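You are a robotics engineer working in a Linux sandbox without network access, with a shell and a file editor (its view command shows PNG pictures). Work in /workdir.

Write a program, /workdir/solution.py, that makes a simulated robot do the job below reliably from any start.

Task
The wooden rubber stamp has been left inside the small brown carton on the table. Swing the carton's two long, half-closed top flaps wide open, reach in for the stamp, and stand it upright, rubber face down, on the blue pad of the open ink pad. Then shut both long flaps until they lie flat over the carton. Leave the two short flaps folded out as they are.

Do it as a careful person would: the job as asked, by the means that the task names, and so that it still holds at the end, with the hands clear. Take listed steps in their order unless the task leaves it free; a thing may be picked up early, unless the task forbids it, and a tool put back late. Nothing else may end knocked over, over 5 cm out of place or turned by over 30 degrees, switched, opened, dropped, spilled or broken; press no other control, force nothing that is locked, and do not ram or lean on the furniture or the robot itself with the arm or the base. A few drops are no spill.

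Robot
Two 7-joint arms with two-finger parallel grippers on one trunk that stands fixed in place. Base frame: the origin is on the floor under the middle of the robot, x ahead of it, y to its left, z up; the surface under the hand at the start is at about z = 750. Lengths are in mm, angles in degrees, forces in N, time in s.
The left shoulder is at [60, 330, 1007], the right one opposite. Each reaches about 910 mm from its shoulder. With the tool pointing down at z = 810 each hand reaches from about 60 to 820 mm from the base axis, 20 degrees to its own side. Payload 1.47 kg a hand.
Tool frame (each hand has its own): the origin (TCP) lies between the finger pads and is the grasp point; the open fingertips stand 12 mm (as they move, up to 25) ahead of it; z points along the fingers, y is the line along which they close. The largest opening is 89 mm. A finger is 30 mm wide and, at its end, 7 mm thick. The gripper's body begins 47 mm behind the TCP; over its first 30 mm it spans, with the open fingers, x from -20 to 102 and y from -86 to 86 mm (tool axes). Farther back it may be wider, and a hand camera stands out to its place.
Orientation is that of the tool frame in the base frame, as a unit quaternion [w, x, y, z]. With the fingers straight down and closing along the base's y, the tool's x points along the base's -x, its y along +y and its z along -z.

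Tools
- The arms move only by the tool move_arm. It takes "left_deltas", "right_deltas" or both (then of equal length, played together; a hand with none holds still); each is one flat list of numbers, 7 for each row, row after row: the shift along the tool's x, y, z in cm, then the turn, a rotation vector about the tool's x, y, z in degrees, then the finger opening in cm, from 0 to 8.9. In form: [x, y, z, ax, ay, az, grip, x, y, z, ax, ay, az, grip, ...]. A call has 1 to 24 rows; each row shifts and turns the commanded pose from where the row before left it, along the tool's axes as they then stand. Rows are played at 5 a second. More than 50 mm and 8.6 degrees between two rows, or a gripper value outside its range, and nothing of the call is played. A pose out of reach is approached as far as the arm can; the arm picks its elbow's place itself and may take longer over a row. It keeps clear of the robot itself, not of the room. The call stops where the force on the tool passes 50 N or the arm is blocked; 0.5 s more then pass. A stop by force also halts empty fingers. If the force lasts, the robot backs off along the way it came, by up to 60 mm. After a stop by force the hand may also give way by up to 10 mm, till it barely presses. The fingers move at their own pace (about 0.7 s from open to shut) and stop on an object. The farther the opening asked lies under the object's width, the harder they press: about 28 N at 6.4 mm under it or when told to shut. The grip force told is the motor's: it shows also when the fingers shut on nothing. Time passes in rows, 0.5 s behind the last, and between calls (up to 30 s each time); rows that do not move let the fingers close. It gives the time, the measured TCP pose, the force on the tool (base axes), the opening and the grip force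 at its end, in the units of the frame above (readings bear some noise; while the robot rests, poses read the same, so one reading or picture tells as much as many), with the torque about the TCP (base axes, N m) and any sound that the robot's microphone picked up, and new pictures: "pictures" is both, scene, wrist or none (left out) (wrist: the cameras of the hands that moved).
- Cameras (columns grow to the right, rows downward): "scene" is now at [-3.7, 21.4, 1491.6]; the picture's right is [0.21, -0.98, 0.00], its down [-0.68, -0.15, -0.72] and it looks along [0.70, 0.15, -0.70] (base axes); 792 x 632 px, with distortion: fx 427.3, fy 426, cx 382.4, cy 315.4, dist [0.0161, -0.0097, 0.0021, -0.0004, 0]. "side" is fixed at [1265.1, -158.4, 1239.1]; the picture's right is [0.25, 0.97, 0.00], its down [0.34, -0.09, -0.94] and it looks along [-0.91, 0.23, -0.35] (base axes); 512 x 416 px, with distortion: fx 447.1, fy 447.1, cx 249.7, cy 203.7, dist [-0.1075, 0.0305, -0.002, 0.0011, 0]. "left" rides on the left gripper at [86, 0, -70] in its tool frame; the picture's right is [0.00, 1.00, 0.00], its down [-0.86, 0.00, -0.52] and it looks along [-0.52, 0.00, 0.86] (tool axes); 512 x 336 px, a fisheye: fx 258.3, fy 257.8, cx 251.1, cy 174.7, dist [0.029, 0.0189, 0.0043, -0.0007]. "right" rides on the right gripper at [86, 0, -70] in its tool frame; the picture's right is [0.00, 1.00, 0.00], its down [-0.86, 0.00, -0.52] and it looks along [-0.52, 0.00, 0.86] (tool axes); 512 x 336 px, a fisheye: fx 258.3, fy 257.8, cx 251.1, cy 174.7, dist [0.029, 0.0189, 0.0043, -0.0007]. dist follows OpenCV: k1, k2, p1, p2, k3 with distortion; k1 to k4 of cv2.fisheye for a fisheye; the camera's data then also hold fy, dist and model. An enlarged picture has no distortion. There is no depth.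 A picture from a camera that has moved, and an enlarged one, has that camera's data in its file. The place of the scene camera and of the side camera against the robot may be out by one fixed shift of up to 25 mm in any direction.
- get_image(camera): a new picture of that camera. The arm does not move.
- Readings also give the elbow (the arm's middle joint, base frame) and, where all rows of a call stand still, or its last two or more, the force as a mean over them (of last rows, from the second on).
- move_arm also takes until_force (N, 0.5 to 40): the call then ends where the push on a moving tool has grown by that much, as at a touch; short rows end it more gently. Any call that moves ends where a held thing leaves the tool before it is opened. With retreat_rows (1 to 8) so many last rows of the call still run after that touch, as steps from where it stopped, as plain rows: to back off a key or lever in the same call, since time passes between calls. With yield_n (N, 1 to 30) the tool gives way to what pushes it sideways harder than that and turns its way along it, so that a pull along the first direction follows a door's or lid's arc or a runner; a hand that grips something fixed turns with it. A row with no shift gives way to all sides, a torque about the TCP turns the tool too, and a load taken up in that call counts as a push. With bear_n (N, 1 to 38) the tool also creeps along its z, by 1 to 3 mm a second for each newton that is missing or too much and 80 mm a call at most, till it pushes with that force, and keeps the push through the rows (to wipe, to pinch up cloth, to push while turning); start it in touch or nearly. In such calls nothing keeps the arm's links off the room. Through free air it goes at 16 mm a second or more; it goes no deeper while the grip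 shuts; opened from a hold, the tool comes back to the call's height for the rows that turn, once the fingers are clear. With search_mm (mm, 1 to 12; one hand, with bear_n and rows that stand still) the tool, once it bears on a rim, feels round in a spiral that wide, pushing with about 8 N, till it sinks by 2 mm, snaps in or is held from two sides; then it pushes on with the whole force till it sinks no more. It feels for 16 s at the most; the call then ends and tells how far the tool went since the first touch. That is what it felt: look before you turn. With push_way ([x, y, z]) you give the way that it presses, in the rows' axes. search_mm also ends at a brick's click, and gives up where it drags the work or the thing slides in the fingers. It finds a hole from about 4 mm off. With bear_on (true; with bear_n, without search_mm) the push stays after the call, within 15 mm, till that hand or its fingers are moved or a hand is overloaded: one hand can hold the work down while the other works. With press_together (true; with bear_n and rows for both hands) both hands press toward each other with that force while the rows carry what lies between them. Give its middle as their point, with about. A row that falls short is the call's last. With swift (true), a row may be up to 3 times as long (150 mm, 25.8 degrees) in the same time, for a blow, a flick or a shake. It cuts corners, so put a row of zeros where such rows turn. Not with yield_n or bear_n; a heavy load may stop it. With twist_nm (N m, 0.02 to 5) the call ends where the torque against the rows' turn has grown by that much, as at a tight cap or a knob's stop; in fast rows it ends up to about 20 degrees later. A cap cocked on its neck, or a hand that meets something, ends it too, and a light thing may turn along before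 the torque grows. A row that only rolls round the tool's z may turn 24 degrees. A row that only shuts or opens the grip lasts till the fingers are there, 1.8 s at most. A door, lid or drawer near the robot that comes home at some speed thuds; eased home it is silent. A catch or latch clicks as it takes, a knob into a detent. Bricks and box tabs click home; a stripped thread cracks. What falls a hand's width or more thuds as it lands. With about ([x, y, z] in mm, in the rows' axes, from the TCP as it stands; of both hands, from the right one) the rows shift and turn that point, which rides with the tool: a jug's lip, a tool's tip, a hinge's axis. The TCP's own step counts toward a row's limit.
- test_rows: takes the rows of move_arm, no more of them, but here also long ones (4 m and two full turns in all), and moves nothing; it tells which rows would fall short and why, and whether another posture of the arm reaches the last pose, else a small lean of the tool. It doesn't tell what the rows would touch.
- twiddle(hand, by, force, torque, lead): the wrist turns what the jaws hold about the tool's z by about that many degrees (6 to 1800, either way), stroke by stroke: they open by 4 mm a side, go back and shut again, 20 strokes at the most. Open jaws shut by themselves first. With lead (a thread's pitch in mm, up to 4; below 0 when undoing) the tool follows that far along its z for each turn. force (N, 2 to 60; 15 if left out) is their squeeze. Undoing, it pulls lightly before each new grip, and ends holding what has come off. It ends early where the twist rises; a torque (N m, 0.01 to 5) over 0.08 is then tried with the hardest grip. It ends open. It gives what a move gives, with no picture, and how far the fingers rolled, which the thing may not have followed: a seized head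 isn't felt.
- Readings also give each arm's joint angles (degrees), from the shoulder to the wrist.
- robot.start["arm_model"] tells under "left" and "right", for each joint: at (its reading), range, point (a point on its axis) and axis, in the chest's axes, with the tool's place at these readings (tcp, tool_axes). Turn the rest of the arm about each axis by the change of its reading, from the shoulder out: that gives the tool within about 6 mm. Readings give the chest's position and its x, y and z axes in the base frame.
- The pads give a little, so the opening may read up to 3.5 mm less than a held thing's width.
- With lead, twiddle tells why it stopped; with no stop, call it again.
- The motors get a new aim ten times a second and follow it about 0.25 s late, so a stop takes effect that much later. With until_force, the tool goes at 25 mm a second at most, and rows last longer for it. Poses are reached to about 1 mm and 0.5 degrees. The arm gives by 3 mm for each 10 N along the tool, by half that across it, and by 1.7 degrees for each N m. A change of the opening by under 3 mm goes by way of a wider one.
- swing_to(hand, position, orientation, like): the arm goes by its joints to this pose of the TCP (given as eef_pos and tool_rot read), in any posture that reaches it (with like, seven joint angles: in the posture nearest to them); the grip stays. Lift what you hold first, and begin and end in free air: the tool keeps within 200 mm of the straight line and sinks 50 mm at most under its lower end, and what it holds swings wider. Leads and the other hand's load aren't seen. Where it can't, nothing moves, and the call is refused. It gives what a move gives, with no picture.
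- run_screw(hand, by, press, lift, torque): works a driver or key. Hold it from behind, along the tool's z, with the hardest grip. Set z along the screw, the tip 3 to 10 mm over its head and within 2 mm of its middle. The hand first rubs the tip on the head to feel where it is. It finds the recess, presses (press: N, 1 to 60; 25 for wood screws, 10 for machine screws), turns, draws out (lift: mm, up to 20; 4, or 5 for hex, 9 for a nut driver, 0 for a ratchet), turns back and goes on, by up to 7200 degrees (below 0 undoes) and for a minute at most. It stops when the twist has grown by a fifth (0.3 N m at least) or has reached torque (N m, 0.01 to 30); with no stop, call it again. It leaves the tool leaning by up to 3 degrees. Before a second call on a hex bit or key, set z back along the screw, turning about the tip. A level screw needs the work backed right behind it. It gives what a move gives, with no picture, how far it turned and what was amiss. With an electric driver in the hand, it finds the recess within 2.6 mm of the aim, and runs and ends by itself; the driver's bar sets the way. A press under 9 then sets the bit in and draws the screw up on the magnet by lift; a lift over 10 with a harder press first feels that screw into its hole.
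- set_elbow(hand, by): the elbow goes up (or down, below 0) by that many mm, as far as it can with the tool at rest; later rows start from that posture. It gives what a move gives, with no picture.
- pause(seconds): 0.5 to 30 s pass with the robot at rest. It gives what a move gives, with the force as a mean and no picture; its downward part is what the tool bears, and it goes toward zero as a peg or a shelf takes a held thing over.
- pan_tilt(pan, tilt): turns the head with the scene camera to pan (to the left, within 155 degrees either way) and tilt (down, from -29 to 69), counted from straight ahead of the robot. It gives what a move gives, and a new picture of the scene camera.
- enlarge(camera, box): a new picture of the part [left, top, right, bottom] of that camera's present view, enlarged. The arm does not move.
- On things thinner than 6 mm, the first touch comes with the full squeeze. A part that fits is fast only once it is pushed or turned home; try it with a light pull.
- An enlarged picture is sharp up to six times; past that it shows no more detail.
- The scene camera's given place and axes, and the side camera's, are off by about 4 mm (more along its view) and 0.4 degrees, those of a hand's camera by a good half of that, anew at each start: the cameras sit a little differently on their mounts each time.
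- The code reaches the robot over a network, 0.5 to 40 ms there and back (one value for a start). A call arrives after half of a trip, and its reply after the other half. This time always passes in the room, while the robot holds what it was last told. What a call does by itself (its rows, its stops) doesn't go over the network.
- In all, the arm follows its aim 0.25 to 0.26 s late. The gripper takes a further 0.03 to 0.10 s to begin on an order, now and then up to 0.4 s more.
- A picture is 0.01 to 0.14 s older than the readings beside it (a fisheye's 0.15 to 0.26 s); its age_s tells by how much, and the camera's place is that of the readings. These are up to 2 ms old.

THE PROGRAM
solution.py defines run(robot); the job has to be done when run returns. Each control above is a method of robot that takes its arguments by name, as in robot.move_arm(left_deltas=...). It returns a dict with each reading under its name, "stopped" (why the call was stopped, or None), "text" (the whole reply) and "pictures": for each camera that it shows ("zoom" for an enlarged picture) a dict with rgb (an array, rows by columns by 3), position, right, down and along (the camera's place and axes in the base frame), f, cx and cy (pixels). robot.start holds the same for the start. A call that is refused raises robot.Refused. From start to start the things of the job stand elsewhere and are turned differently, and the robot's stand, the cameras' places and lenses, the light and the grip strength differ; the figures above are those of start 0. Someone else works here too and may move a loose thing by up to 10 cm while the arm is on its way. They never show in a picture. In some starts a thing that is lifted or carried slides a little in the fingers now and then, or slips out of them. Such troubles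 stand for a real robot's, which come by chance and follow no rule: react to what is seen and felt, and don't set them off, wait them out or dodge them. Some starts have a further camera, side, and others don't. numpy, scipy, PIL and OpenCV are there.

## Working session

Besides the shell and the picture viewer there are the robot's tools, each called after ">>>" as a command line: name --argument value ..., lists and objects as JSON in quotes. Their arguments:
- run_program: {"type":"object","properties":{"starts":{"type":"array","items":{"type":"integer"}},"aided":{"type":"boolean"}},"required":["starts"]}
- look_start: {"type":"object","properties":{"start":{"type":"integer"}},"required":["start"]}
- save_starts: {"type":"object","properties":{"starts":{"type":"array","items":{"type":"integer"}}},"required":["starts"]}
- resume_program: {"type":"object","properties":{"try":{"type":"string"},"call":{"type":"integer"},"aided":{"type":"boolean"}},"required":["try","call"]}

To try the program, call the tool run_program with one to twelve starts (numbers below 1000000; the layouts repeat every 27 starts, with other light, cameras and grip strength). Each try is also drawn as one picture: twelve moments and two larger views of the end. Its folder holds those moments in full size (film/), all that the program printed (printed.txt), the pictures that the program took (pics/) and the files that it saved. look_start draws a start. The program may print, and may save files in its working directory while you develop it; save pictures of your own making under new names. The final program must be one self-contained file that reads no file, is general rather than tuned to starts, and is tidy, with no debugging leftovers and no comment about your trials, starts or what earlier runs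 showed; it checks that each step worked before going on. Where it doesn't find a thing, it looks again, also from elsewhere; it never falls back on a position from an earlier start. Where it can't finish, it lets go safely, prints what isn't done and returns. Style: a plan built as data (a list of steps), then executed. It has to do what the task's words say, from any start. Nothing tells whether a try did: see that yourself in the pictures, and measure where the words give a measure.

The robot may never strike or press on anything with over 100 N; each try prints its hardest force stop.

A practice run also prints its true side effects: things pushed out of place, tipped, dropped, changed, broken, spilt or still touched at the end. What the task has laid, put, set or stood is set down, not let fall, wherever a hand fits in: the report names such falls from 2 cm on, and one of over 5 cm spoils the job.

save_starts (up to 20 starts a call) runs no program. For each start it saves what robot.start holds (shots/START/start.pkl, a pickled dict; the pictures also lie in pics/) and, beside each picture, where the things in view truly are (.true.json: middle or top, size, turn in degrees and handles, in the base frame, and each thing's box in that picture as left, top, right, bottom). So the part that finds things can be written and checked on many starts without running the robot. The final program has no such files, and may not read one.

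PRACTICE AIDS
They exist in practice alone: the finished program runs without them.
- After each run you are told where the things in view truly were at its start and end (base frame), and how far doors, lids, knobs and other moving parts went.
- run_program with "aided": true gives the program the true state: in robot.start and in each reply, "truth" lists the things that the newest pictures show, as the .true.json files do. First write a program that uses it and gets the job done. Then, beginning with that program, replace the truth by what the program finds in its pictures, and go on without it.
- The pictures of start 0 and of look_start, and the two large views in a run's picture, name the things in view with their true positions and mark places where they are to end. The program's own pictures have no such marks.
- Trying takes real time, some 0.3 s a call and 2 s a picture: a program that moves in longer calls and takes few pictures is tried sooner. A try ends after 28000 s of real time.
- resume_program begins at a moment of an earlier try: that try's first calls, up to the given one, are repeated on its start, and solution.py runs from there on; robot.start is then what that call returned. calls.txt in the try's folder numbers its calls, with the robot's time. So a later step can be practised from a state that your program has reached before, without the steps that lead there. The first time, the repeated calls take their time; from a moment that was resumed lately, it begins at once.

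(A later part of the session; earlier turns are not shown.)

View /workdir/dev/t.png

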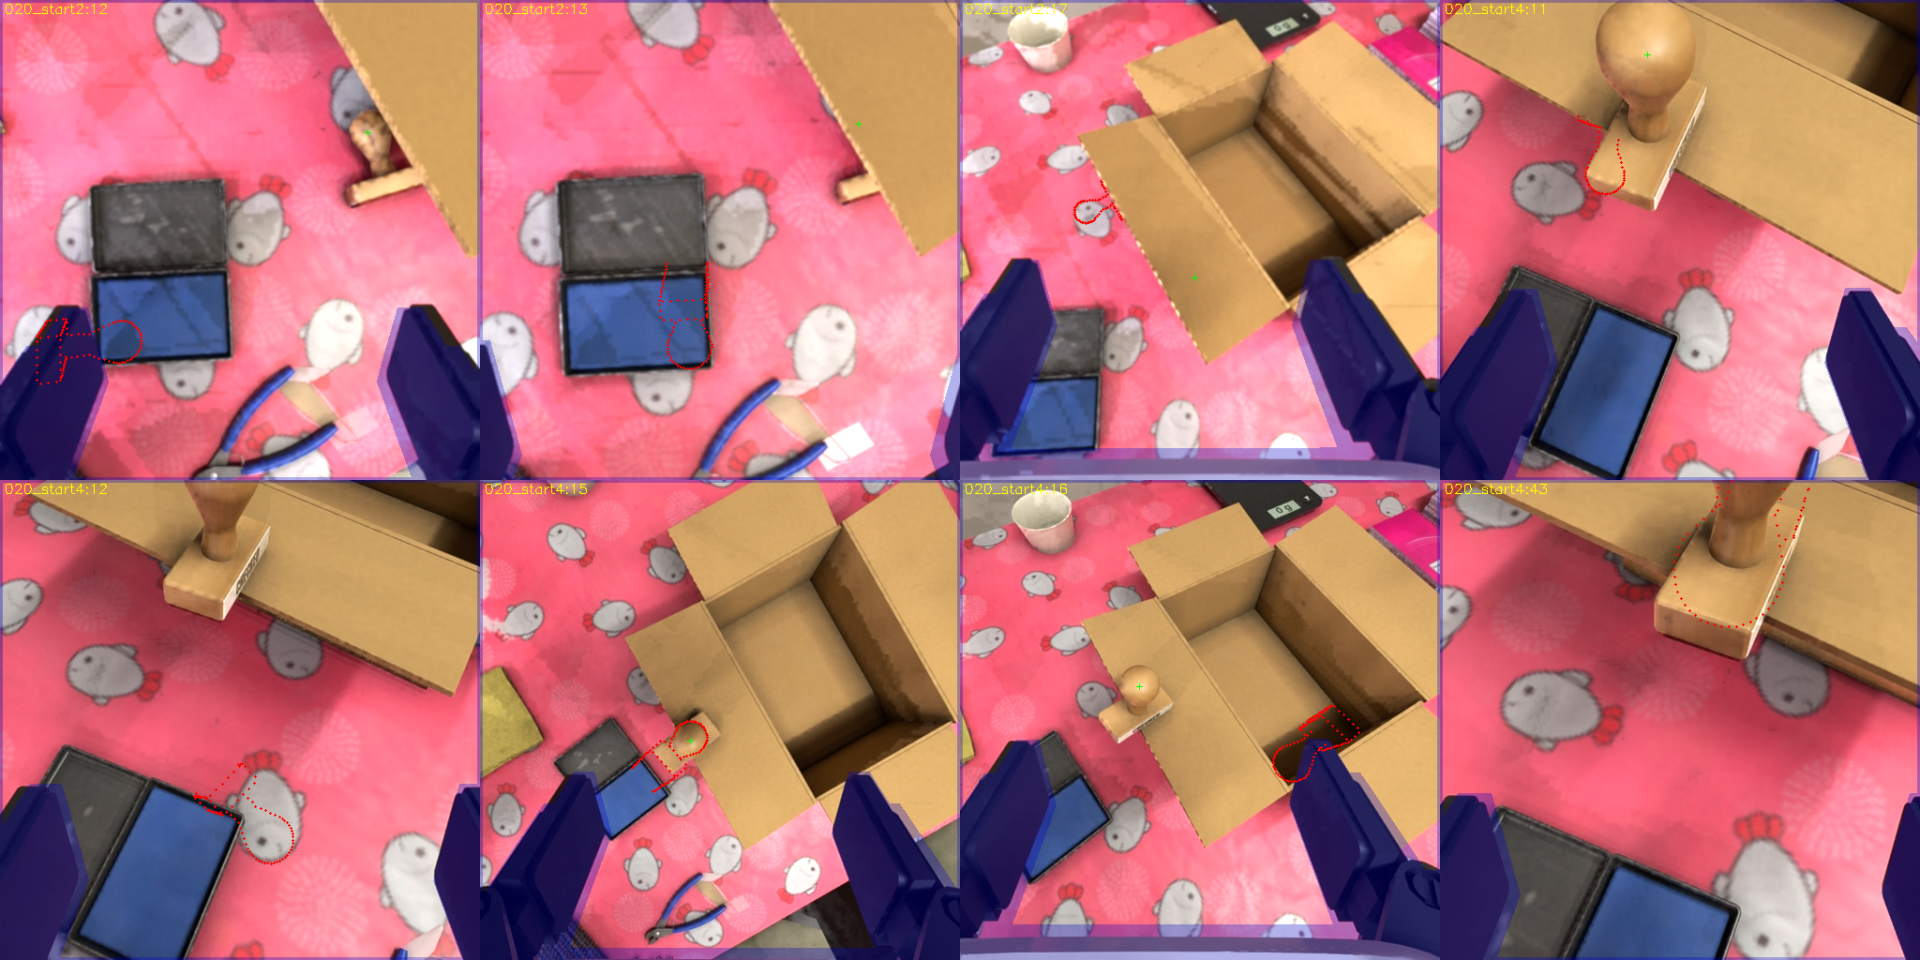

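```bash
cd /workdir; wc -l dev/src/*.py; cat dev/src/1_shapes.py dev/src/2_vision.py
```

```text
  272 dev/src/1_shapes.py
  526 dev/src/2_vision.py
  285 dev/src/3_planning.py
  167 dev/src/4_robot.py
  458 dev/src/5_steps.py
 1708 total
"""Open the carton, stand its rubber stamp on the ink pad, and shut the carton again.

Lengths are in mm and angles in degrees. A pose is a 4 x 4 matrix in the base frame. A box is
the 4 x 4 matrix that maps the cube [-1, 1]^3 onto it. The plan is the list PLAN at the end.
"""
from contextlib import contextmanager, suppress
from dataclasses import dataclass, replace
from functools import cached_property, partial
from itertools import chain, dropwhile, product
from operator import itemgetter
from typing import Callable

import cv2
import numpy as np
from scipy import ndimage
from scipy.spatial.transform import Rotation


class Snag(Exception):
    """An attempt went wrong in a way that a fresh look and another attempt may mend."""


# ---------------------------------------------------------------------------------------------
# Geometry

def grid(*ranges):
    """All combinations of one value from each range, one to a row."""
    return np.array(list(product(*ranges)), float)


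UP = np.array([0.0, 0.0, 1.0])
CORNERS = grid((-1, 1), (-1, 1), (-1, 1))
NO_BOXES = np.zeros((0, 4, 4))


def spin(axis, angle):
    """The poses that are turned by the given angles about a coordinate axis."""
    angle = np.radians(np.asarray(angle, float))
    i, j = {"x": (1, 2), "y": (2, 0), "z": (0, 1)}[axis]
    poses = np.tile(np.eye(4), angle.shape + (1, 1))
    poses[..., i, i] = poses[..., j, j] = np.cos(angle)
    poses[..., j, i] = np.sin(angle)
    poses[..., i, j] = -np.sin(angle)
    return poses


def shift(x, y, z):
    """The poses that are shifted by the given lengths."""
    offset = np.stack(np.broadcast_arrays(x, y, z), -1)
    poses = np.tile(np.eye(4), offset.shape[:-1] + (1, 1))
    poses[..., :3, 3] = offset
    return poses


def place_of(poses):
    return poses[..., :3, 3]


def moved(poses, offset):
    """The poses shifted along the base axes."""
    return shift(*np.moveaxis(np.asarray(offset, float), -1, 0)) @ poses


def carry(poses, points):
    """The points (n, 3), given in each of the poses' own axes, in the base frame."""
    return points @ np.swapaxes(poses[..., :3, :3], -1, -2) + poses[..., None, :3, 3]


def within(frame, points, half):
    """Which points lie over the rectangle with these half sizes in the frame's x and y."""
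    return (np.abs(carry(np.linalg.inv(frame), points)[..., :2]) < half).all(-1)


def unit(vectors):
    return vectors / np.maximum(np.linalg.norm(vectors, axis=-1, keepdims=True), 1e-9)


def heading_of(vectors):
    return np.degrees(np.arctan2(vectors[..., 1], vectors[..., 0]))


def wrap(angle, period=360.0):
    return (angle + period / 2) % period - period / 2


def difference(a, b):
    """The shift (base axes) and the turn (a's axes) that lead from pose a to pose b."""
    turn = Rotation.from_matrix(a[:3, :3].T @ b[:3, :3]).as_rotvec(degrees=True)
    return place_of(b) - place_of(a), turn


def differ(a, b, length, angle):
    offset, turn = difference(a, b)
    return np.linalg.norm(offset) > length or np.linalg.norm(turn) > angle


def subdivide(path, stride, twist):
    """The poses along a path, after its first, no more than stride and twist apart."""
    poses = []
    for a, b in zip(path, path[1:]):
        offset, turn = difference(a, b)
        count = max(1, int(np.ceil(max(np.linalg.norm(offset) / stride,
                                       np.linalg.norm(turn) / twist))))
        for share in np.arange(1, count + 1) / count:
            pose = moved(a, offset * share)
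            pose[:3, :3] = a[:3, :3] @ Rotation.from_rotvec(turn * share, degrees=True).as_matrix()
            poses.append(pose)
    return np.array(poses)


def box(xs, ys, zs):
    """The box with these limits along the three axes."""
    limits = np.array([xs, ys, zs], float)
    return shift(*limits.mean(1)) @ np.diag([*np.ptp(limits, axis=1) / 2, 1.0])


def separation(a, b):
    """How far apart two equally long lists of boxes are at least; negative where they overlap."""
    edges_a, edges_b = np.swapaxes(a[:, :3, :3], 1, 2), np.swapaxes(b[:, :3, :3], 1, 2)
    crossed = np.cross(unit(edges_a)[:, :, None], unit(edges_b)[:, None]).reshape(-1, 9, 3)
    crossed = np.where(np.linalg.norm(crossed, axis=-1, keepdims=True) < 1e-3, UP, crossed)
    axes = unit(np.concatenate([edges_a, edges_b, crossed], 1))
    between = np.abs(axes @ (place_of(a) - place_of(b))[..., None])[..., 0]
    spans = np.abs(axes @ a[:, :3, :3]).sum(-1) + np.abs(axes @ b[:, :3, :3]).sum(-1)
    return (between - spans).max(1)


# ---------------------------------------------------------------------------------------------
# The shapes of the things and of the hand

TABLE = 750.0
LEFT, RIGHT = 1, -1
HANDS = {LEFT: "left", RIGHT: "right"}

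CARTON_LENGTH, CARTON_WIDTH, CARTON_HEIGHT, CARD = 250.0, 180.0, 130.0, 4.0
FLAP_DEPTH, SHORT_FLAP_DEPTH, FLAP_LIMIT = 88.0, 80.0, 170.0
CARTON_HALF = np.array([CARTON_LENGTH, CARTON_WIDTH]) / 2
RIM = TABLE + CARTON_HEIGHT
LONG_FLAP = box((-CARTON_LENGTH / 2, CARTON_LENGTH / 2), (-FLAP_DEPTH, 0), (0, CARD))
FLAP_INDEX = {LEFT: -2, RIGHT: -1}
SLAB_INDICES = [-2, -1, 3, 6]

# The stamp's own axes: the origin in the middle of the rubber face, x along it, z up the handle.
STAMP_BLOCK = box((-30.5, 30.5), (-14.5, 14.5), (4, 17.5))
STAMP_FACE = box((-28.5, 28.5), (-12.5, 12.5), (0, 4))
KNOB_HEIGHT, KNOB_RADIUS, KNOB_TAPER = 56.0, 15.5, 0.39
NECK_HEIGHT, NECK_RADIUS = 34.0, 7.8
STAMP_BOXES = np.array([STAMP_BLOCK, STAMP_FACE, box((-14, 14), (-14, 14), (17, 71))])
POSTURES = {
    "upright": np.eye(4),
    "on its side": shift(0, 0, 15) @ spin("x", 89),
    "on its end": shift(0, 0, 35.8) @ spin("y", 112),
}

# The ink pad's own axes: the origin in the middle of the blue top, x along it.
PAD_HALF = np.array([50.0, 31.0])
PAD_TOP = TABLE + 14.0
PAD_CASE = box((-55, 55), (-36, 36), (TABLE - PAD_TOP, 0))


def knob_of(stamp):
    return place_of(stamp @ shift(0, 0, KNOB_HEIGHT))


def middle_of(stamp):
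    return place_of(stamp @ shift(0, 0, 30))


def hinge_frame(side):
    """A long flap's hinge in the carton's axes, with x along it and y pointing outward."""
    return spin("z", 90 - 90 * side) @ shift(0, CARTON_WIDTH / 2, CARTON_HEIGHT)


def carton_body():
    """The floor, the walls and the folded-out short flaps in the carton's axes."""
    u, v = CARTON_LENGTH / 2, CARTON_WIDTH / 2
    long_wall = box((-u, u), (v - CARD, v), (0, CARTON_HEIGHT))
    short_wall = box((u - CARD, u), (-v, v), (0, CARTON_HEIGHT - 5))
    short_flap = (shift(u, 0, CARTON_HEIGHT - 5) @ spin("y", FLAP_LIMIT)
                  @ box((-SHORT_FLAP_DEPTH, 0), (CARD - v, v - CARD), (0, CARD)))
    half = np.array([long_wall, short_wall, short_flap])
    return np.array([box((-u, u), (-v, v), (0, CARD)), *half, *spin("z", 180) @ half])


CARTON_BODY = carton_body()


def carton_frames(values):
    """The axes of body, left flap and right flap, for rows of x, y, yaw and the flaps' angles."""
    x, y, yaw, left, right = np.moveaxis(np.asarray(values, float), -1, 0)
    frame = shift(x, y, TABLE) @ spin("z", yaw)
    return frame, *(frame @ hinge_frame(side) @ spin("x", -angle)
                    for side, angle in ((LEFT, left), (RIGHT, right)))


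def carton_boxes(values):
    frame, *flaps = carton_frames(values)
    return np.concatenate([frame[..., None, :, :] @ CARTON_BODY, np.stack(flaps, -3) @ LONG_FLAP], -3)


@dataclass(frozen=True)
class Carton:
    """Where the carton stands, and how far its long flaps are open (0 is shut)."""
    x: float
    y: float
    yaw: float
    left: float
    right: float

    @property
    def values(self):
        return np.array([self.x, self.y, self.yaw, self.left, self.right])

    @property
    def frame(self):
        return shift(self.x, self.y, TABLE) @ spin("z", self.yaw)

    @property
    def boxes(self):
        return carton_boxes(self.values)

    @property
    def grounds(self):
        """The floor and the open flaps, as rectangles (frame, half sizes) that can bear a thing."""
        grounds = [(self.frame @ shift(0, 0, CARD), CARTON_HALF)]
        for slab in self.boxes[SLAB_INDICES]:
            half = np.linalg.norm(slab[:3, :3], axis=0)
            underside = slab @ np.diag([*1 / half, 1]) @ spin("x", 180) @ shift(0, 0, half[2])
            if underside[2, 2] > 0.9:
                grounds.append((underside, half[:2] + KNOB_RADIUS))
        return grounds

    def angle(self, side):
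        return getattr(self, HANDS[side])

    def with_angle(self, side, angle):
        return replace(self, **{HANDS[side]: angle})

    def flap_frame(self, side, angle):
        """Axes in which the flap lies along -y from its hinge, with z out of its outer face."""
        return self.frame @ hinge_frame(side) @ spin("x", -angle)


WIDEST = 89.0
FINGER_BOXES = 4


def hand_boxes(opening):
    """The hand in the tool's axes: pads and fingers first, then linkage, body, camera, wrist."""
    def at_opening(values):
        return np.interp(opening, (0, 35, 55, WIDEST), values)

    inner, tip = opening / 2, at_opening((25, 25, 22.5, 12))
    knuckle_y, knuckle_z = at_opening((52, 68, 76, 87)), at_opening((-38, -47, -54, -68))
    halves = [box((-16, 16), (inner, inner + 7), (tip - 41, tip)),
              box((-11, 11), (inner + 6, inner + 14), (tip - 41, tip - 10)),
              box((-14, 14), (inner, (inner + 16 + knuckle_y) / 2), (-60, tip - 42)),
              box((-8, 8), (inner, knuckle_y), (-95, (tip - 46 + knuckle_z) / 2))]
    return np.array([*(spin("z", turn) @ half for half in halves for turn in (0, 180)),
                     box((-23, 30), (-53, 53), (-85, -47)),
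                     box((-39, 39), (-53, 53), (-160, -85)),
                     box((-57, -33), (-14, 14), (-121, -82)),
                     box((30, 85), (-7, 7), (-130, -88)),
                     box((72, 111), (-15, 15), (-101, -66)),
                     box((-48, 48), (-48, 48), (-295, -160))])


def tool_turn(heading, tilt):
    """The tool leaning from straight down toward a heading; above 0 the camera is on top."""
    return spin("z", heading) @ spin("y", -np.asarray(tilt, float)) @ spin("x", 180)


# ---------------------------------------------------------------------------------------------
# Vision: colours tell roughly where a thing is, and its edges tell exactly

# Each colour's hue, how far it may stray from that, and its least strength.
COLOURS = {"cloth": (5, 27, 0.22), "brown": (-60, 28, 0.22), "blue": (122, 38, 0.28)}
WORK_AREA = ((250.0, 1000.0), (-700.0, 700.0))
# How like a stamp something must look to be taken for one, and to end the search.
LIKELY, CERTAIN = 0.23, 0.35


def edge_strokes(boxes, spacing):
    """Short strokes along the edges of boxes; each two rows are the ends of one stroke."""
    strokes = []
    for shape, axis in product(boxes, range(3)):
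        count = int(2 * np.linalg.norm(shape[:3, axis]) / spacing)
        ends = [(2 * (k + end) / count - 1, a, b)
                for a, b, k, end in product((-1, 1), (-1, 1), range(count), (0.45, 0.55))]
        strokes.append(carry(shape, np.roll(np.reshape(ends, (-1, 3)), axis, 1)))
    return np.concatenate(strokes)


def in_sight(eye, points, boxes):
    """Which points (..., n, 3) are not hidden from the eye by the boxes (..., m, 4, 4)."""
    into = np.linalg.inv(boxes).astype(np.float32)
    rays = np.swapaxes(points - eye, -1, -2).astype(np.float32)
    pace = 1 / (into[..., :3, :3] @ rays[..., None, :, :] + 1e-7)
    middle = -(into @ np.float32([*eye, 1]))[..., :3, None] * pace
    enter, leave = (middle - np.abs(pace)).max(-2), (middle + np.abs(pace)).min(-2)
    inside = leave.clip(0, 1) - enter.clip(0, 1)
    return inside.max(-2, initial=0) * np.linalg.norm(rays, axis=-2) < 1.0


def lattice(xs, ys, step):
    """The points of a grid in the plane z = 0, as an array of columns, rows and coordinates."""
    x, y = np.meshgrid(np.arange(xs[0], xs[1] + 1e-6, step), np.arange(ys[0], ys[1] + 1e-6, step),
                       indexing="ij")
    return np.stack([x, y, np.zeros_like(x)], -1)


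def square_round(middle, reach):
    return np.add.outer(middle, (-reach, reach))


def climb(score, values, steps):
    """Tries all steps up and down from the values, and goes on while the score rises."""
    moves = grid(*[(0, -step, step) if step else (0,) for step in steps])
    for _ in range(8):
        best = score(values + moves).argmax()
        if best == 0:
            break
        values = values + moves[best]
    return values


def peaks(scores, count, spacing):
    """The indices of the highest local maxima of a map."""
    tops = np.argwhere((scores == ndimage.maximum_filter(scores, 2 * spacing + 1)) & (scores > 0))
    return [tuple(top) for top in tops[np.argsort(-scores[tuple(tops.T)])[:count]]]


class View:
    """A picture with its camera, and with the boxes that stand in the foreground."""

    def __init__(self, picture, foreground):
        self.picture, self.foreground, self.edge_maps = picture, foreground, {}
        self.size = np.array(picture["rgb"].shape[1::-1])
        self.pose = shift(*picture["position"])
        self.pose[:3, :3] = np.column_stack([picture[axis] for axis in ("right", "down", "along")])
        self.eye = place_of(self.pose)

    def past(self, boxes):
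        """The same view with more boxes in the foreground."""
        return View(self.picture, np.concatenate([self.foreground, boxes]))

    def project(self, points):
        """The pixels of points; far outside the picture for those that the lens can't show."""
        x, y, z = np.moveaxis((points - self.eye) @ self.pose[:3, :3], -1, 0)
        lens = self.picture
        aside = np.sqrt(x * x + y * y) + 1e-9
        if lens.get("model") == "fisheye":
            angle = np.arctan2(aside, z)
            bent = angle * np.polyval([*lens["dist"][::-1], 1], angle ** 2) / aside
            a, b, shown = x * bent, y * bent, angle < 1.4
        else:
            a, b, shown = x / z.clip(1e-3), y / z.clip(1e-3), aside < 1.8 * z
            if "dist" in lens:
                k1, k2, p1, p2, k3 = lens["dist"]
                square = (a * a + b * b).clip(0, 4)
                bent = np.polyval([k3, k2, k1, 1], square) + 2 * (p1 * b + p2 * a)
                a, b = a * bent + p2 * square, b * bent + p1 * square
        pixels = np.stack([lens["f"] * a + lens["cx"],
                           lens.get("fy", lens["f"]) * b + lens["cy"]], -1)
        return np.where(shown[..., None], pixels, -1e4)

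    def scale_at(self, point):
        """The pixels for each mm of a thing at that point."""
        return self.picture["f"] / np.linalg.norm(point - self.eye)

    @staticmethod
    def sample(image, pixels):
        """The image's values at the pixels, and zero outside it."""
        flat = pixels.reshape(-1, 2).astype(np.float32)
        block = np.resize(flat, (len(flat) // 1000 + 1, 1000, 2))
< truncated lines 383-513 >
... - place_of(frames)) * frames[:, :3, 2]).sum(-1, keepdims=True) > 0
        amiss = view.shows("cloth", face) + outside * view.shows("dark", face)
        scores += (((support.max(0) - 0.35) * seen).sum(-1)
                   - (amiss * in_sight(view.eye, face, screens)).sum(-1) / 2)
    return float(angles[scores.argmax()])


def spot_carton(views, carton, reach):
    """Roughly where, within reach of its last place, a carton with such flaps is."""
    def cardness(points):
        card, cloth = (sum(view.shows(colour, points) for view in views) for colour in ("brown", "cloth"))
        return (card - cloth) / np.maximum(card + cloth, 1)

    step, levels = 10.0, TABLE + np.array([10.0, 65.0, 125.0])
    ground = lattice(*square_round((carton.x, carton.y), reach + 250), step)
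    maps = [cardness(ground + level * UP).astype(np.float32) for level in levels]
    patch = lattice((-250, 250), (-250, 250), step)
    flaps_out = [FLAP_DEPTH * max(0, -np.cos(np.radians(carton.angle(side)))) for side in HANDS]
    found = []
    for yaw in np.arange(-45, 46, 7.5) + carton.yaw:
        u, v, _ = np.moveaxis(carry(spin("z", -yaw), patch), -1, 0)
        along, across = np.abs(u) < CARTON_LENGTH / 2, np.abs(v) < CARTON_WIDTH / 2
        top = (across & (np.abs(u) < CARTON_LENGTH / 2 + SHORT_FLAP_DEPTH)
               | along & (v < CARTON_WIDTH / 2 + flaps_out[0]) & (-v < CARTON_WIDTH / 2 + flaps_out[1]))
        scores = 0
        for shape, level in zip((along & across, along & across, top), maps):
            rim = ndimage.binary_dilation(shape, iterations=4) & ~shape
            template = (shape / shape.sum() - 0.5 * rim / rim.sum()).astype(np.float32)
            scores = scores + cv2.matchTemplate(level, template, cv2.TM_CCORR) / len(levels)
        cell = np.unravel_index(scores.argmax(), scores.shape)
        x, y = np.array(cell) * step - reach + (carton.x, carton.y)
        found.append((scores.max(), replace(carton, x=x, y=y, yaw=yaw)))
    score, carton = max(found, key=itemgetter(0))
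    return carton if score > 0.5 else None


def fit_carton(views, carton, flaps):
    """The carton's exact place and the angles of the given flaps, or None if it isn't seen."""
    model, steps = CartonModel(), (1, 1, 0.4, 0, 0)

    def with_flaps(values):
        fitted = Carton(*values)
        for flap in flaps:
            fitted = fitted.with_angle(flap, scan_flap(views, fitted, flap))
        return fitted

    spotted = spot_carton(views, carton, 130)
    if spotted is None:
        return None
    leads = np.array([model.refine(views, lead.values, steps, (8, 4, 2))
                      for lead in (carton, spotted)])
    carton = with_flaps(leads[model.quality(views, leads, 2).argmax()])
    carton = with_flaps(model.refine(views, carton.values, steps, (2, 1.2)))
    return carton if model.quality(views, carton.values, 1.5) > 0.2 else None


class PadModel(Model):
    """The values are a shift and a turn on the table, from a pose."""
    STROKES = np.concatenate([edge_strokes([box(*np.outer(PAD_HALF, (-1, 1)), (0, 0))], 6),
                              edge_strokes([PAD_CASE], 8)])
    AREA = lattice((-68, 68), (-50, 50), 4).reshape(-1, 3)
    BEYOND = (np.abs(AREA[:, :2]) - PAD_HALF).max(1)

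    def __init__(self, pad):
        self.pad = pad

    def pose(self, values):
        x, y, yaw = np.moveaxis(values, -1, 0)
        return self.pad @ shift(x, y, 0) @ spin("z", yaw)

    def boxes(self, values):
        return self.pose(values)[..., None, :, :] @ PAD_CASE

    def strokes(self, values, eye):
        return carry(self.pose(values), self.STROKES)

    def likeness(self, view, values):
        """How much a place looks like a blue rectangle of the pad's size with a dark rim."""
        pixels = view.project(carry(self.pose(values), self.AREA))
        seen, blue, dark = (view.sample(mask, pixels)
                            for mask in (view.unhidden, view.masks["blue"], view.masks["dark"]))

        def share(mask, zone):
            return mask[..., zone].sum(-1) / (seen[..., zone].sum(-1) + 0.1 * zone.sum())

        return (share(blue, self.BEYOND < -2) - 2 * share(blue, self.BEYOND > 6)
                + 0.3 * share(dark * (1 - blue), np.abs(self.BEYOND - 3) < 2.5))


def spot_blobs(view, colour, area, level, size):
    """The middles of the most distinct patches of a colour and a size, at a level over an area."""
    step = 4.0
    ground = lattice(*area, step) + level * UP
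    mask = view.shows(colour, ground).astype(np.float32)
    blobs = (ndimage.gaussian_filter(mask, 0.25 * size / step, mode="constant")
             - ndimage.gaussian_filter(mask, 0.7 * size / step, mode="constant"))
    return [ground[cell] for cell in peaks(blobs, 5, 8) if blobs[cell] > 0.1]


def spot_pad(views, area):
    """Roughly the pose of the ink pad in the area, or None if nothing there looks like it."""
    found = []
    for view in views:
        for middle in spot_blobs(view, "blue", area, PAD_TOP, 72):
            model = PadModel(shift(*middle))
            score = partial(model.likeness, view)
            trials = grid([0], [0], range(0, 180, 30))
            for values in trials[np.argsort(-score(trials))[:2]]:
                for steps in ((8, 8, 12), (3, 3, 4)):
                    values = climb(score, values, steps)
                found.append((score(values), model.pose(values)))
    likeness, pad = max(found, key=itemgetter(0), default=(0, None))
    return pad if likeness > 0.6 else None


def fit_pad(view, pad):
    """The exact pose of the ink pad where it is thought to be, or None if it isn't seen there."""
    model, leeway = PadModel(pad), np.array([6.0, 6.0, 8.0])
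    values = climb(lambda trials: model.likeness(view, trials) - ((trials / leeway) ** 2).sum(-1) / 50,
                   np.zeros(3), (2, 2, 3))
    values = model.refine([view], values, (1, 1, 1.5), (1.5, 0.8), leeway=leeway)
    return model.pose(values) if model.likeness(view, values) > 0.65 else None


def handle_radius(height):
    """The radius of the largest ball in the stamp's handle at this height."""
    return np.maximum(KNOB_RADIUS - KNOB_TAPER * (KNOB_HEIGHT - height), NECK_RADIUS)


def handle_outline(stamps, eye):
    """Strokes along the outline that the handle shows: round the knob, then down both flanks."""
    knobs, axis = knob_of(stamps)[..., None, :], stamps[..., None, :3, 2]
    ray = unit(knobs - eye)
    aside = np.cross(ray, axis) + 1e-6
    shoulder = np.arccos((-KNOB_TAPER / np.linalg.norm(aside, axis=-1)).clip(-1))
    round_knob = (np.arange(-15, 15).repeat(2) + np.tile((0.4, 0.6), 30)) / 15
    flank = np.tile(np.add.outer((53, 49, 45, 41, 37, 30, 26, 22), (0.5, -0.5)).ravel(), 2)
    heights = np.append(np.full(60, KNOB_HEIGHT), flank)
    angles = (np.append(round_knob, np.repeat((1, -1), 16))
              * np.where(heights > NECK_HEIGHT, shoulder, np.pi / 2))[..., None]
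    spokes = np.cross(unit(aside), ray) * np.cos(angles) + unit(aside) * np.sin(angles)
    return knobs + axis * (heights - KNOB_HEIGHT)[:, None] + spokes * handle_radius(heights)[:, None]


class StampModel(Model):
    """The values are a shift of the knob and turns about it, in the given axes, from a pose."""
    STROKES = edge_strokes([STAMP_BLOCK], 4.5)
    BALLS = np.array([KNOB_HEIGHT, 46, 37, 29, 22])

    def __init__(self, stamp, axes=np.eye(4)):
        self.axes = moved(axes, knob_of(stamp) - place_of(axes))
        self.local = np.linalg.inv(self.axes) @ stamp

    def pose(self, values):
        x, y, z, roll, pitch, yaw = np.moveaxis(values, -1, 0)
        return (self.axes @ shift(x, y, z) @ spin("x", roll) @ spin("y", pitch) @ spin("z", yaw)
                @ self.local)

    def boxes(self, values):
        return self.pose(values)[..., None, :, :] @ STAMP_BOXES[:2]

    def strokes(self, values, eye):
        pose = self.pose(values)
        return np.concatenate([carry(pose, self.STROKES), handle_outline(pose, eye)], -2)

    def visible(self, view, values, screens):
        points = self.strokes(values, view.eye)[..., ::2, :]
        balls = carry(self.pose(values), np.outer(self.BALLS, UP))[..., None, :, :] - points[..., None, :]
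        back = unit(view.eye - points)[..., None, :]
        miss = balls - back * (balls * back).sum(-1, keepdims=True).clip(0)
        past_handle = (np.linalg.norm(miss, axis=-1) > handle_radius(self.BALLS) - 0.8).all(-1)
        return super().visible(view, values, screens) & past_handle

    def likeness(self, view, values, blur, screens):
        """How distinct the outlines of block and handle both are from what lies beside them."""
        strokes = self.strokes(values, view.eye)
        across = unit(np.cross(strokes[1::2] - strokes[::2], strokes[::2] - view.eye)).repeat(2, 0)
        support, seen = view.support(strokes + np.multiply.outer((0, -4, -3, 3, 4), across), blur)
        seen = seen[0] * self.visible(view, values, screens)
        distinct = support[0] - 0.7 * support[1:].mean(0)
        parts = np.split(np.array([distinct * seen, seen]), [len(self.STROKES) // 2], 1)
        return np.sqrt(np.prod([max(part.sum(), 0) / (shown.sum() + 15) for part, shown in parts]))

    def settle(self, view, trials, blurs, screens):
        """The likeness and the pose after the best of the trials was fitted on its ground."""
        values = trials[self.quality([view], trials, 1.25 * blurs[0], screens).argmax()]
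        values = self.refine([view], values, (1, 1, 0, 0, 0, 2), blurs, screens)
        return self.likeness(view, values, 0.75 * blurs[-1], screens), self.pose(values)


def roundness(view, knobs):
    """How well a knob's round outline shows at each place, but for the gap of its neck."""
    angles = np.radians(np.arange(0, 360, 10).repeat(2) + np.tile((-1, 1), 36))
    ray = unit(knobs - view.eye)[..., None, :]
    first = unit(np.cross(ray, (0.3, 0.9, 0.3)))
    spokes = first * np.cos(angles)[:, None] + np.cross(ray, first) * np.sin(angles)[:, None]
    support, seen = view.support(knobs[..., None, :] + KNOB_RADIUS * spokes, 1.1)
    return ndimage.uniform_filter1d(support * seen, 24, mode="wrap").max(-1)


def find_stamp(view, near, reach, grounds, screens):
    """The likeness and the pose of what looks most like a resting stamp within reach of a point.

    The grounds are the rectangles (frame, half sizes) on which it may rest.
    """
    turns, found = grid(*[[0]] * 5, range(0, 360, 8)), []
    for (frame, half), posture in product(grounds, POSTURES.values()):
        middle = carry(np.linalg.inv(frame), near[None])[0, :2]
        area = np.clip(square_round(middle, reach).T, -half, half).T
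        places = carry(frame, lattice(*area, 2.5) + knob_of(posture)[2] * UP)
        possible = in_sight(view.eye, places, screens) & (np.ptp(area, axis=1) > 0).all()
        possible &= view.sample(view.unhidden - view.masks["cloth"], view.project(places)) > 0.5
        for cover, size in grounds:
            if 0 < cover[2, 3] - frame[2, 3] < 30:
                possible &= ~within(cover, places, size)
        if not possible.any():
            continue
        scores = np.zeros(possible.shape)
        scores[possible] = roundness(view, places[possible])
        for cell in peaks(scores, 5, 3):
            stamp = frame @ posture
            model = StampModel(moved(stamp, places[cell] - knob_of(stamp)), frame)
            found.append((*model.settle(view, turns, (1.2,), screens), frame))
    found.sort(key=itemgetter(0), reverse=True)
    fits = [StampModel(stamp, frame).settle(view, turns[:1], (0.9, 0.6), screens)
            for _, stamp, frame in found[:6]]
    return max(fits, key=itemgetter(0), default=(0, None))


def track_stamp(view, stamp, screens):
    """The exact pose of a stamp that rests at about this pose, maybe a little aslant, or None."""
    shifts = range(-8, 9, 2)
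    for tilts in ([0], (-5, 0, 5)):
        trials = grid(shifts, shifts, [0], tilts, tilts, (-6, 0, 6))
        likeness, pose = StampModel(stamp).settle(view, trials, (0.9, 0.6), screens)
        if likeness > LIKELY:
            return pose
    return None


def fit_held_stamp(views, stamp, tool):
    """The stamp's pose between the fingers, where it may have slid and turned, or None."""
    model = StampModel(stamp, tool)
    values = model.refine(views, np.zeros(6), (1, 0.5, 1, 1.5, 1.5, 1.5), (2.5, 1.4, 0.7),
                          leeway=np.array([4, 5, 4, 3, 5, 4]))
    centred = values * (1, 0, 1, 1, 1, 1)
    return model.pose(centred) if model.quality(views, values, 0.7) > 0.25 else None


class HeightMap:
    """How high the other things on the table are at most; all is high until it has been seen."""
    STEP = 10.0
    LEVELS = TABLE + np.arange(0, 230, 10)
    GROUND = lattice(*WORK_AREA, STEP)

    def __init__(self):
        self.tops = np.full(self.GROUND.shape[:2], self.LEVELS[-1])
        self.bare = np.zeros(self.tops.shape, bool)

    def carve(self, views, carton, pad):
        """Counts as free all space through which the cloth shows in one of the views."""
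        space = self.GROUND[:, :, None] + self.LEVELS[:, None] * UP
        free = np.max([view.shows("cloth", space) for view in views], 0) > 0.5
        free[..., -1] = True
        tops = self.LEVELS[free.argmax(-1)]
        self.bare = free[..., 0]
        table = np.zeros(tops.shape, np.uint8)
        cells = np.argwhere(ndimage.binary_opening(self.bare, iterations=2))[:, ::-1]
        cv2.fillConvexPoly(table, cv2.convexHull(cells.astype(np.int32)), 1)
        modelled = (within(carton.frame, self.GROUND, CARTON_HALF + (120, 50))
                    | within(pad, self.GROUND, PAD_HALF + (30, 100)) & (tops < TABLE + 120))
        tall = (table > 0) & ~modelled & (tops > TABLE + 45)
        self.tops = ndimage.grey_dilation(ndimage.grey_opening(np.where(tall, tops, TABLE), 3), 3)

    def at(self, points):
        cells = ((points[..., :2] - self.GROUND[0, 0, :2]) / self.STEP).round().astype(int)
        cells = cells.clip(0, np.array(self.tops.shape) - 1)
        return self.tops[cells[..., 0], cells[..., 1]]

    def free_spots(self, carton, pad):
        """Bare places with room all round: by the pad, in front, and on the carton's far side."""
        def distance_from(cells):
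            return ndimage.distance_transform_edt(~cells) * self.STEP

        tall = (self.tops > TABLE) | within(carton.frame, self.GROUND, CARTON_HALF + FLAP_DEPTH)
        taken = ~self.bare | within(pad, self.GROUND, PAD_HALF + (20, 90))
        free = (distance_from(taken) >= 45) & (distance_from(tall) >= 50)
        free &= within(shift(580, 0, 0), self.GROUND, (200, 520))
        places, cramped = self.GROUND[free][:, :2], (140 - distance_from(tall)[free]).clip(0)
        aims = [(580, pad[1, 3]), (400, 0), (520, 2 * carton.y - pad[1, 3])] if free.any() else []
        return [places[(cramped + np.linalg.norm(places - aim, axis=-1) / 2).argmin()]
                for aim in aims]
```

```bash
cd /workdir; sed -n 105,242p dev/src/2_vision.py
```

```text
        return values.reshape(-1, *image.shape[2:])[:len(flat)].reshape(
            pixels.shape[:-1] + image.shape[2:])

    @cached_property
    def unhidden(self):
        """A mask of the picture without its border and its foreground."""
        mask = np.zeros(self.size[::-1], np.float32)
        mask[3:-3, 3:-3] = 1
        skin = grid(*[np.linspace(-1, 1, 7)] * 3)
        for part in self.foreground:
            pixels = self.project(carry(part, skin))
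            pixels = pixels[pixels[:, 0] > -1e4]
            holds_eye = np.abs(carry(np.linalg.inv(part), self.eye[None])).max() < 1.2
            if len(pixels) > 2 and not holds_eye:
                cv2.fillConvexPoly(mask, cv2.convexHull(pixels.round().astype(np.int32)), 0)
        return mask

    def shades(self, blur, floor):
        """The brightness, redness and blueness of each pixel, as logarithms."""
        smooth = cv2.GaussianBlur(self.picture["rgb"].astype(np.float32), (0, 0), blur)
        red, green, blue = np.moveaxis(np.log(smooth + floor), -1, 0)
        return np.stack([(red + green + blue) / 3, red - green, blue - green], -1)

    @cached_property
    def masks(self):
        """For each colour a mask of the pixels that have it."""
        shades = self.shades(1.0, 4)
        hue, strength = heading_of(shades[..., 1:]), np.linalg.norm(shades[..., 1:], axis=-1)
        masks = {name: (np.abs(wrap(hue - middle)) < stray) & (strength > least)
                 for name, (middle, stray, least) in COLOURS.items()}
        masks["dark"] = shades[..., 0] < np.median(shades[..., 0][self.unhidden > 0]) - 0.55
        return {name: self.unhidden * mask for name, mask in masks.items()}

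    def shows(self, colour, points):
        """For each point, 1 where the picture has that colour there and else 0."""
        return self.sample(self.masks[colour], self.project(points))

    def edges(self, blur):
        """For each pixel the squared slopes of the shades, in units of the picture's grain."""
        blur = round(2 ** (round(2 * np.log2(max(blur, 0.8))) / 2), 2)
        if blur not in self.edge_maps:
            down, right = np.gradient(self.shades(blur, 12) * np.float32([1, 0.8, 0.8]), axis=(0, 1))
            tensor = np.stack([right * right, right * down, down * down], -1).sum(-2)
            grain = np.median((tensor[..., 0] + tensor[..., 2])[self.unhidden > 0])
            self.edge_maps[blur] = np.dstack([tensor / (6 * grain + 1e-9), self.unhidden])
        return self.edge_maps[blur]

    def support(self, strokes, blur):
        """For each stroke how well an edge runs along it (0 to 1), and whether it can be seen."""
        pixels = self.project(strokes)
        first, second = pixels[..., ::2, :], pixels[..., 1::2, :]
        u, v = np.moveaxis(unit(second - first), -1, 0)
        edges = self.edges(blur * self.scale_at(strokes.reshape(-1, 3).mean(0)))
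        xx, xy, yy, seen = np.moveaxis(self.sample(edges, (first + second) / 2), -1, 0)
        along = (xx * u * u + 2 * xy * u * v + yy * v * v).clip(0)
        strength = (np.sqrt((xx + yy - along).clip(0)) - 1.5 * np.sqrt(along)).clip(0)
        return strength / (strength + 1), seen


class Model:
    """A thing whose outline can be laid over pictures for any values of its free quantities."""

    def boxes(self, values):
        raise NotImplementedError

    def strokes(self, values, eye):
        raise NotImplementedError

    def visible(self, view, values, screens):
        """Which strokes neither the thing itself nor the screens hide."""
        points = self.strokes(values, view.eye)[..., ::2, :]
        boxes = self.boxes(values)
        screens = np.broadcast_to(screens, boxes.shape[:-3] + screens.shape)
        return in_sight(view.eye, points, np.concatenate([boxes, screens], -3))

    def evidence(self, views, values, blur, screens=NO_BOXES, visible=None):
        """The summed support of all strokes that can be seen, and their number."""
        total = count = 0.0
        for k, view in enumerate(views):
            support, seen = view.support(self.strokes(values, view.eye), blur)
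            seen = seen * (visible[k] if visible else self.visible(view, values, screens))
            total, count = total + (support * seen).sum(-1), count + seen.sum(-1)
        return total, count

    def quality(self, views, values, blur, screens=NO_BOXES):
        total, count = self.evidence(views, values, blur, screens)
        return total / (count + 5)

    def refine(self, views, values, steps, blurs, screens=NO_BOXES, leeway=np.inf):
        """Fits the values to ever finer edges; the steps are those for a blur of 1 mm.

        A value that strays from zero by its leeway costs as much as one stroke can earn.
        """
        for blur in blurs:
            visible = [self.visible(view, values, screens) for view in views]

            def score(trials):
                total, count = self.evidence(views, trials, blur, visible=visible)
                return total - 0.15 * count - ((trials / leeway) ** 2).sum(-1)

            for share in (1.0, 0.4):
                values = climb(score, values, np.array(steps) * blur * share)
        return values


class CartonModel(Model):
    """The values are those of a Carton."""
    BODY, FLAP = edge_strokes(CARTON_BODY, 16), edge_strokes([LONG_FLAP], 12)

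    def boxes(self, values):
        return carton_boxes(values)

    def strokes(self, values, eye):
        frame, *flaps = carton_frames(values)
        return np.concatenate([carry(frame, self.BODY), *(carry(f, self.FLAP) for f in flaps)], -2)


def scan_flap(views, carton, flap):
    """The angle at which a flap's rim lies on edges, and neither cloth nor hollow shows in it."""
    angles = np.arange(0, FLAP_LIMIT + 1)
    frames = carton.flap_frame(flap, angles)
    strokes = CartonModel.FLAP.reshape(-1, 2, 3)
    rim = strokes[(strokes[:, 0, 1] < -8) & (np.abs(strokes[:, 0, 2]) < 1)].reshape(-1, 3)
    face = carry(frames, lattice((-100, 100), (-78, -18), 20).reshape(-1, 3) + CARD * UP)
    screens = np.delete(carton.boxes, FLAP_INDEX[flap], 0)
    scores = np.zeros(len(angles))
    for view in views:
        support, seen = view.support(carry(frames, np.array([[rim], [rim + CARD * UP]])), 1.1)
        seen = seen[0] * in_sight(view.eye, carry(frames, rim[::2] + CARD / 2 * UP), screens)
        outside = ((view.eye - place_of(frames)) * frames[:, :3, 2]).sum(-1, keepdims=True) > 0
        amiss = view.shows("cloth", face) + outside * view.shows("dark", face)
        scores += (((support.max(0) - 0.35) * seen).sum(-1)
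                   - (amiss * in_sight(view.eye, face, screens)).sum(-1) / 2)
    return float(angles[scores.argmax()])


def spot_carton(views, carton, reach):
    """Roughly where, within reach of its last place, a carton with such flaps is."""
```

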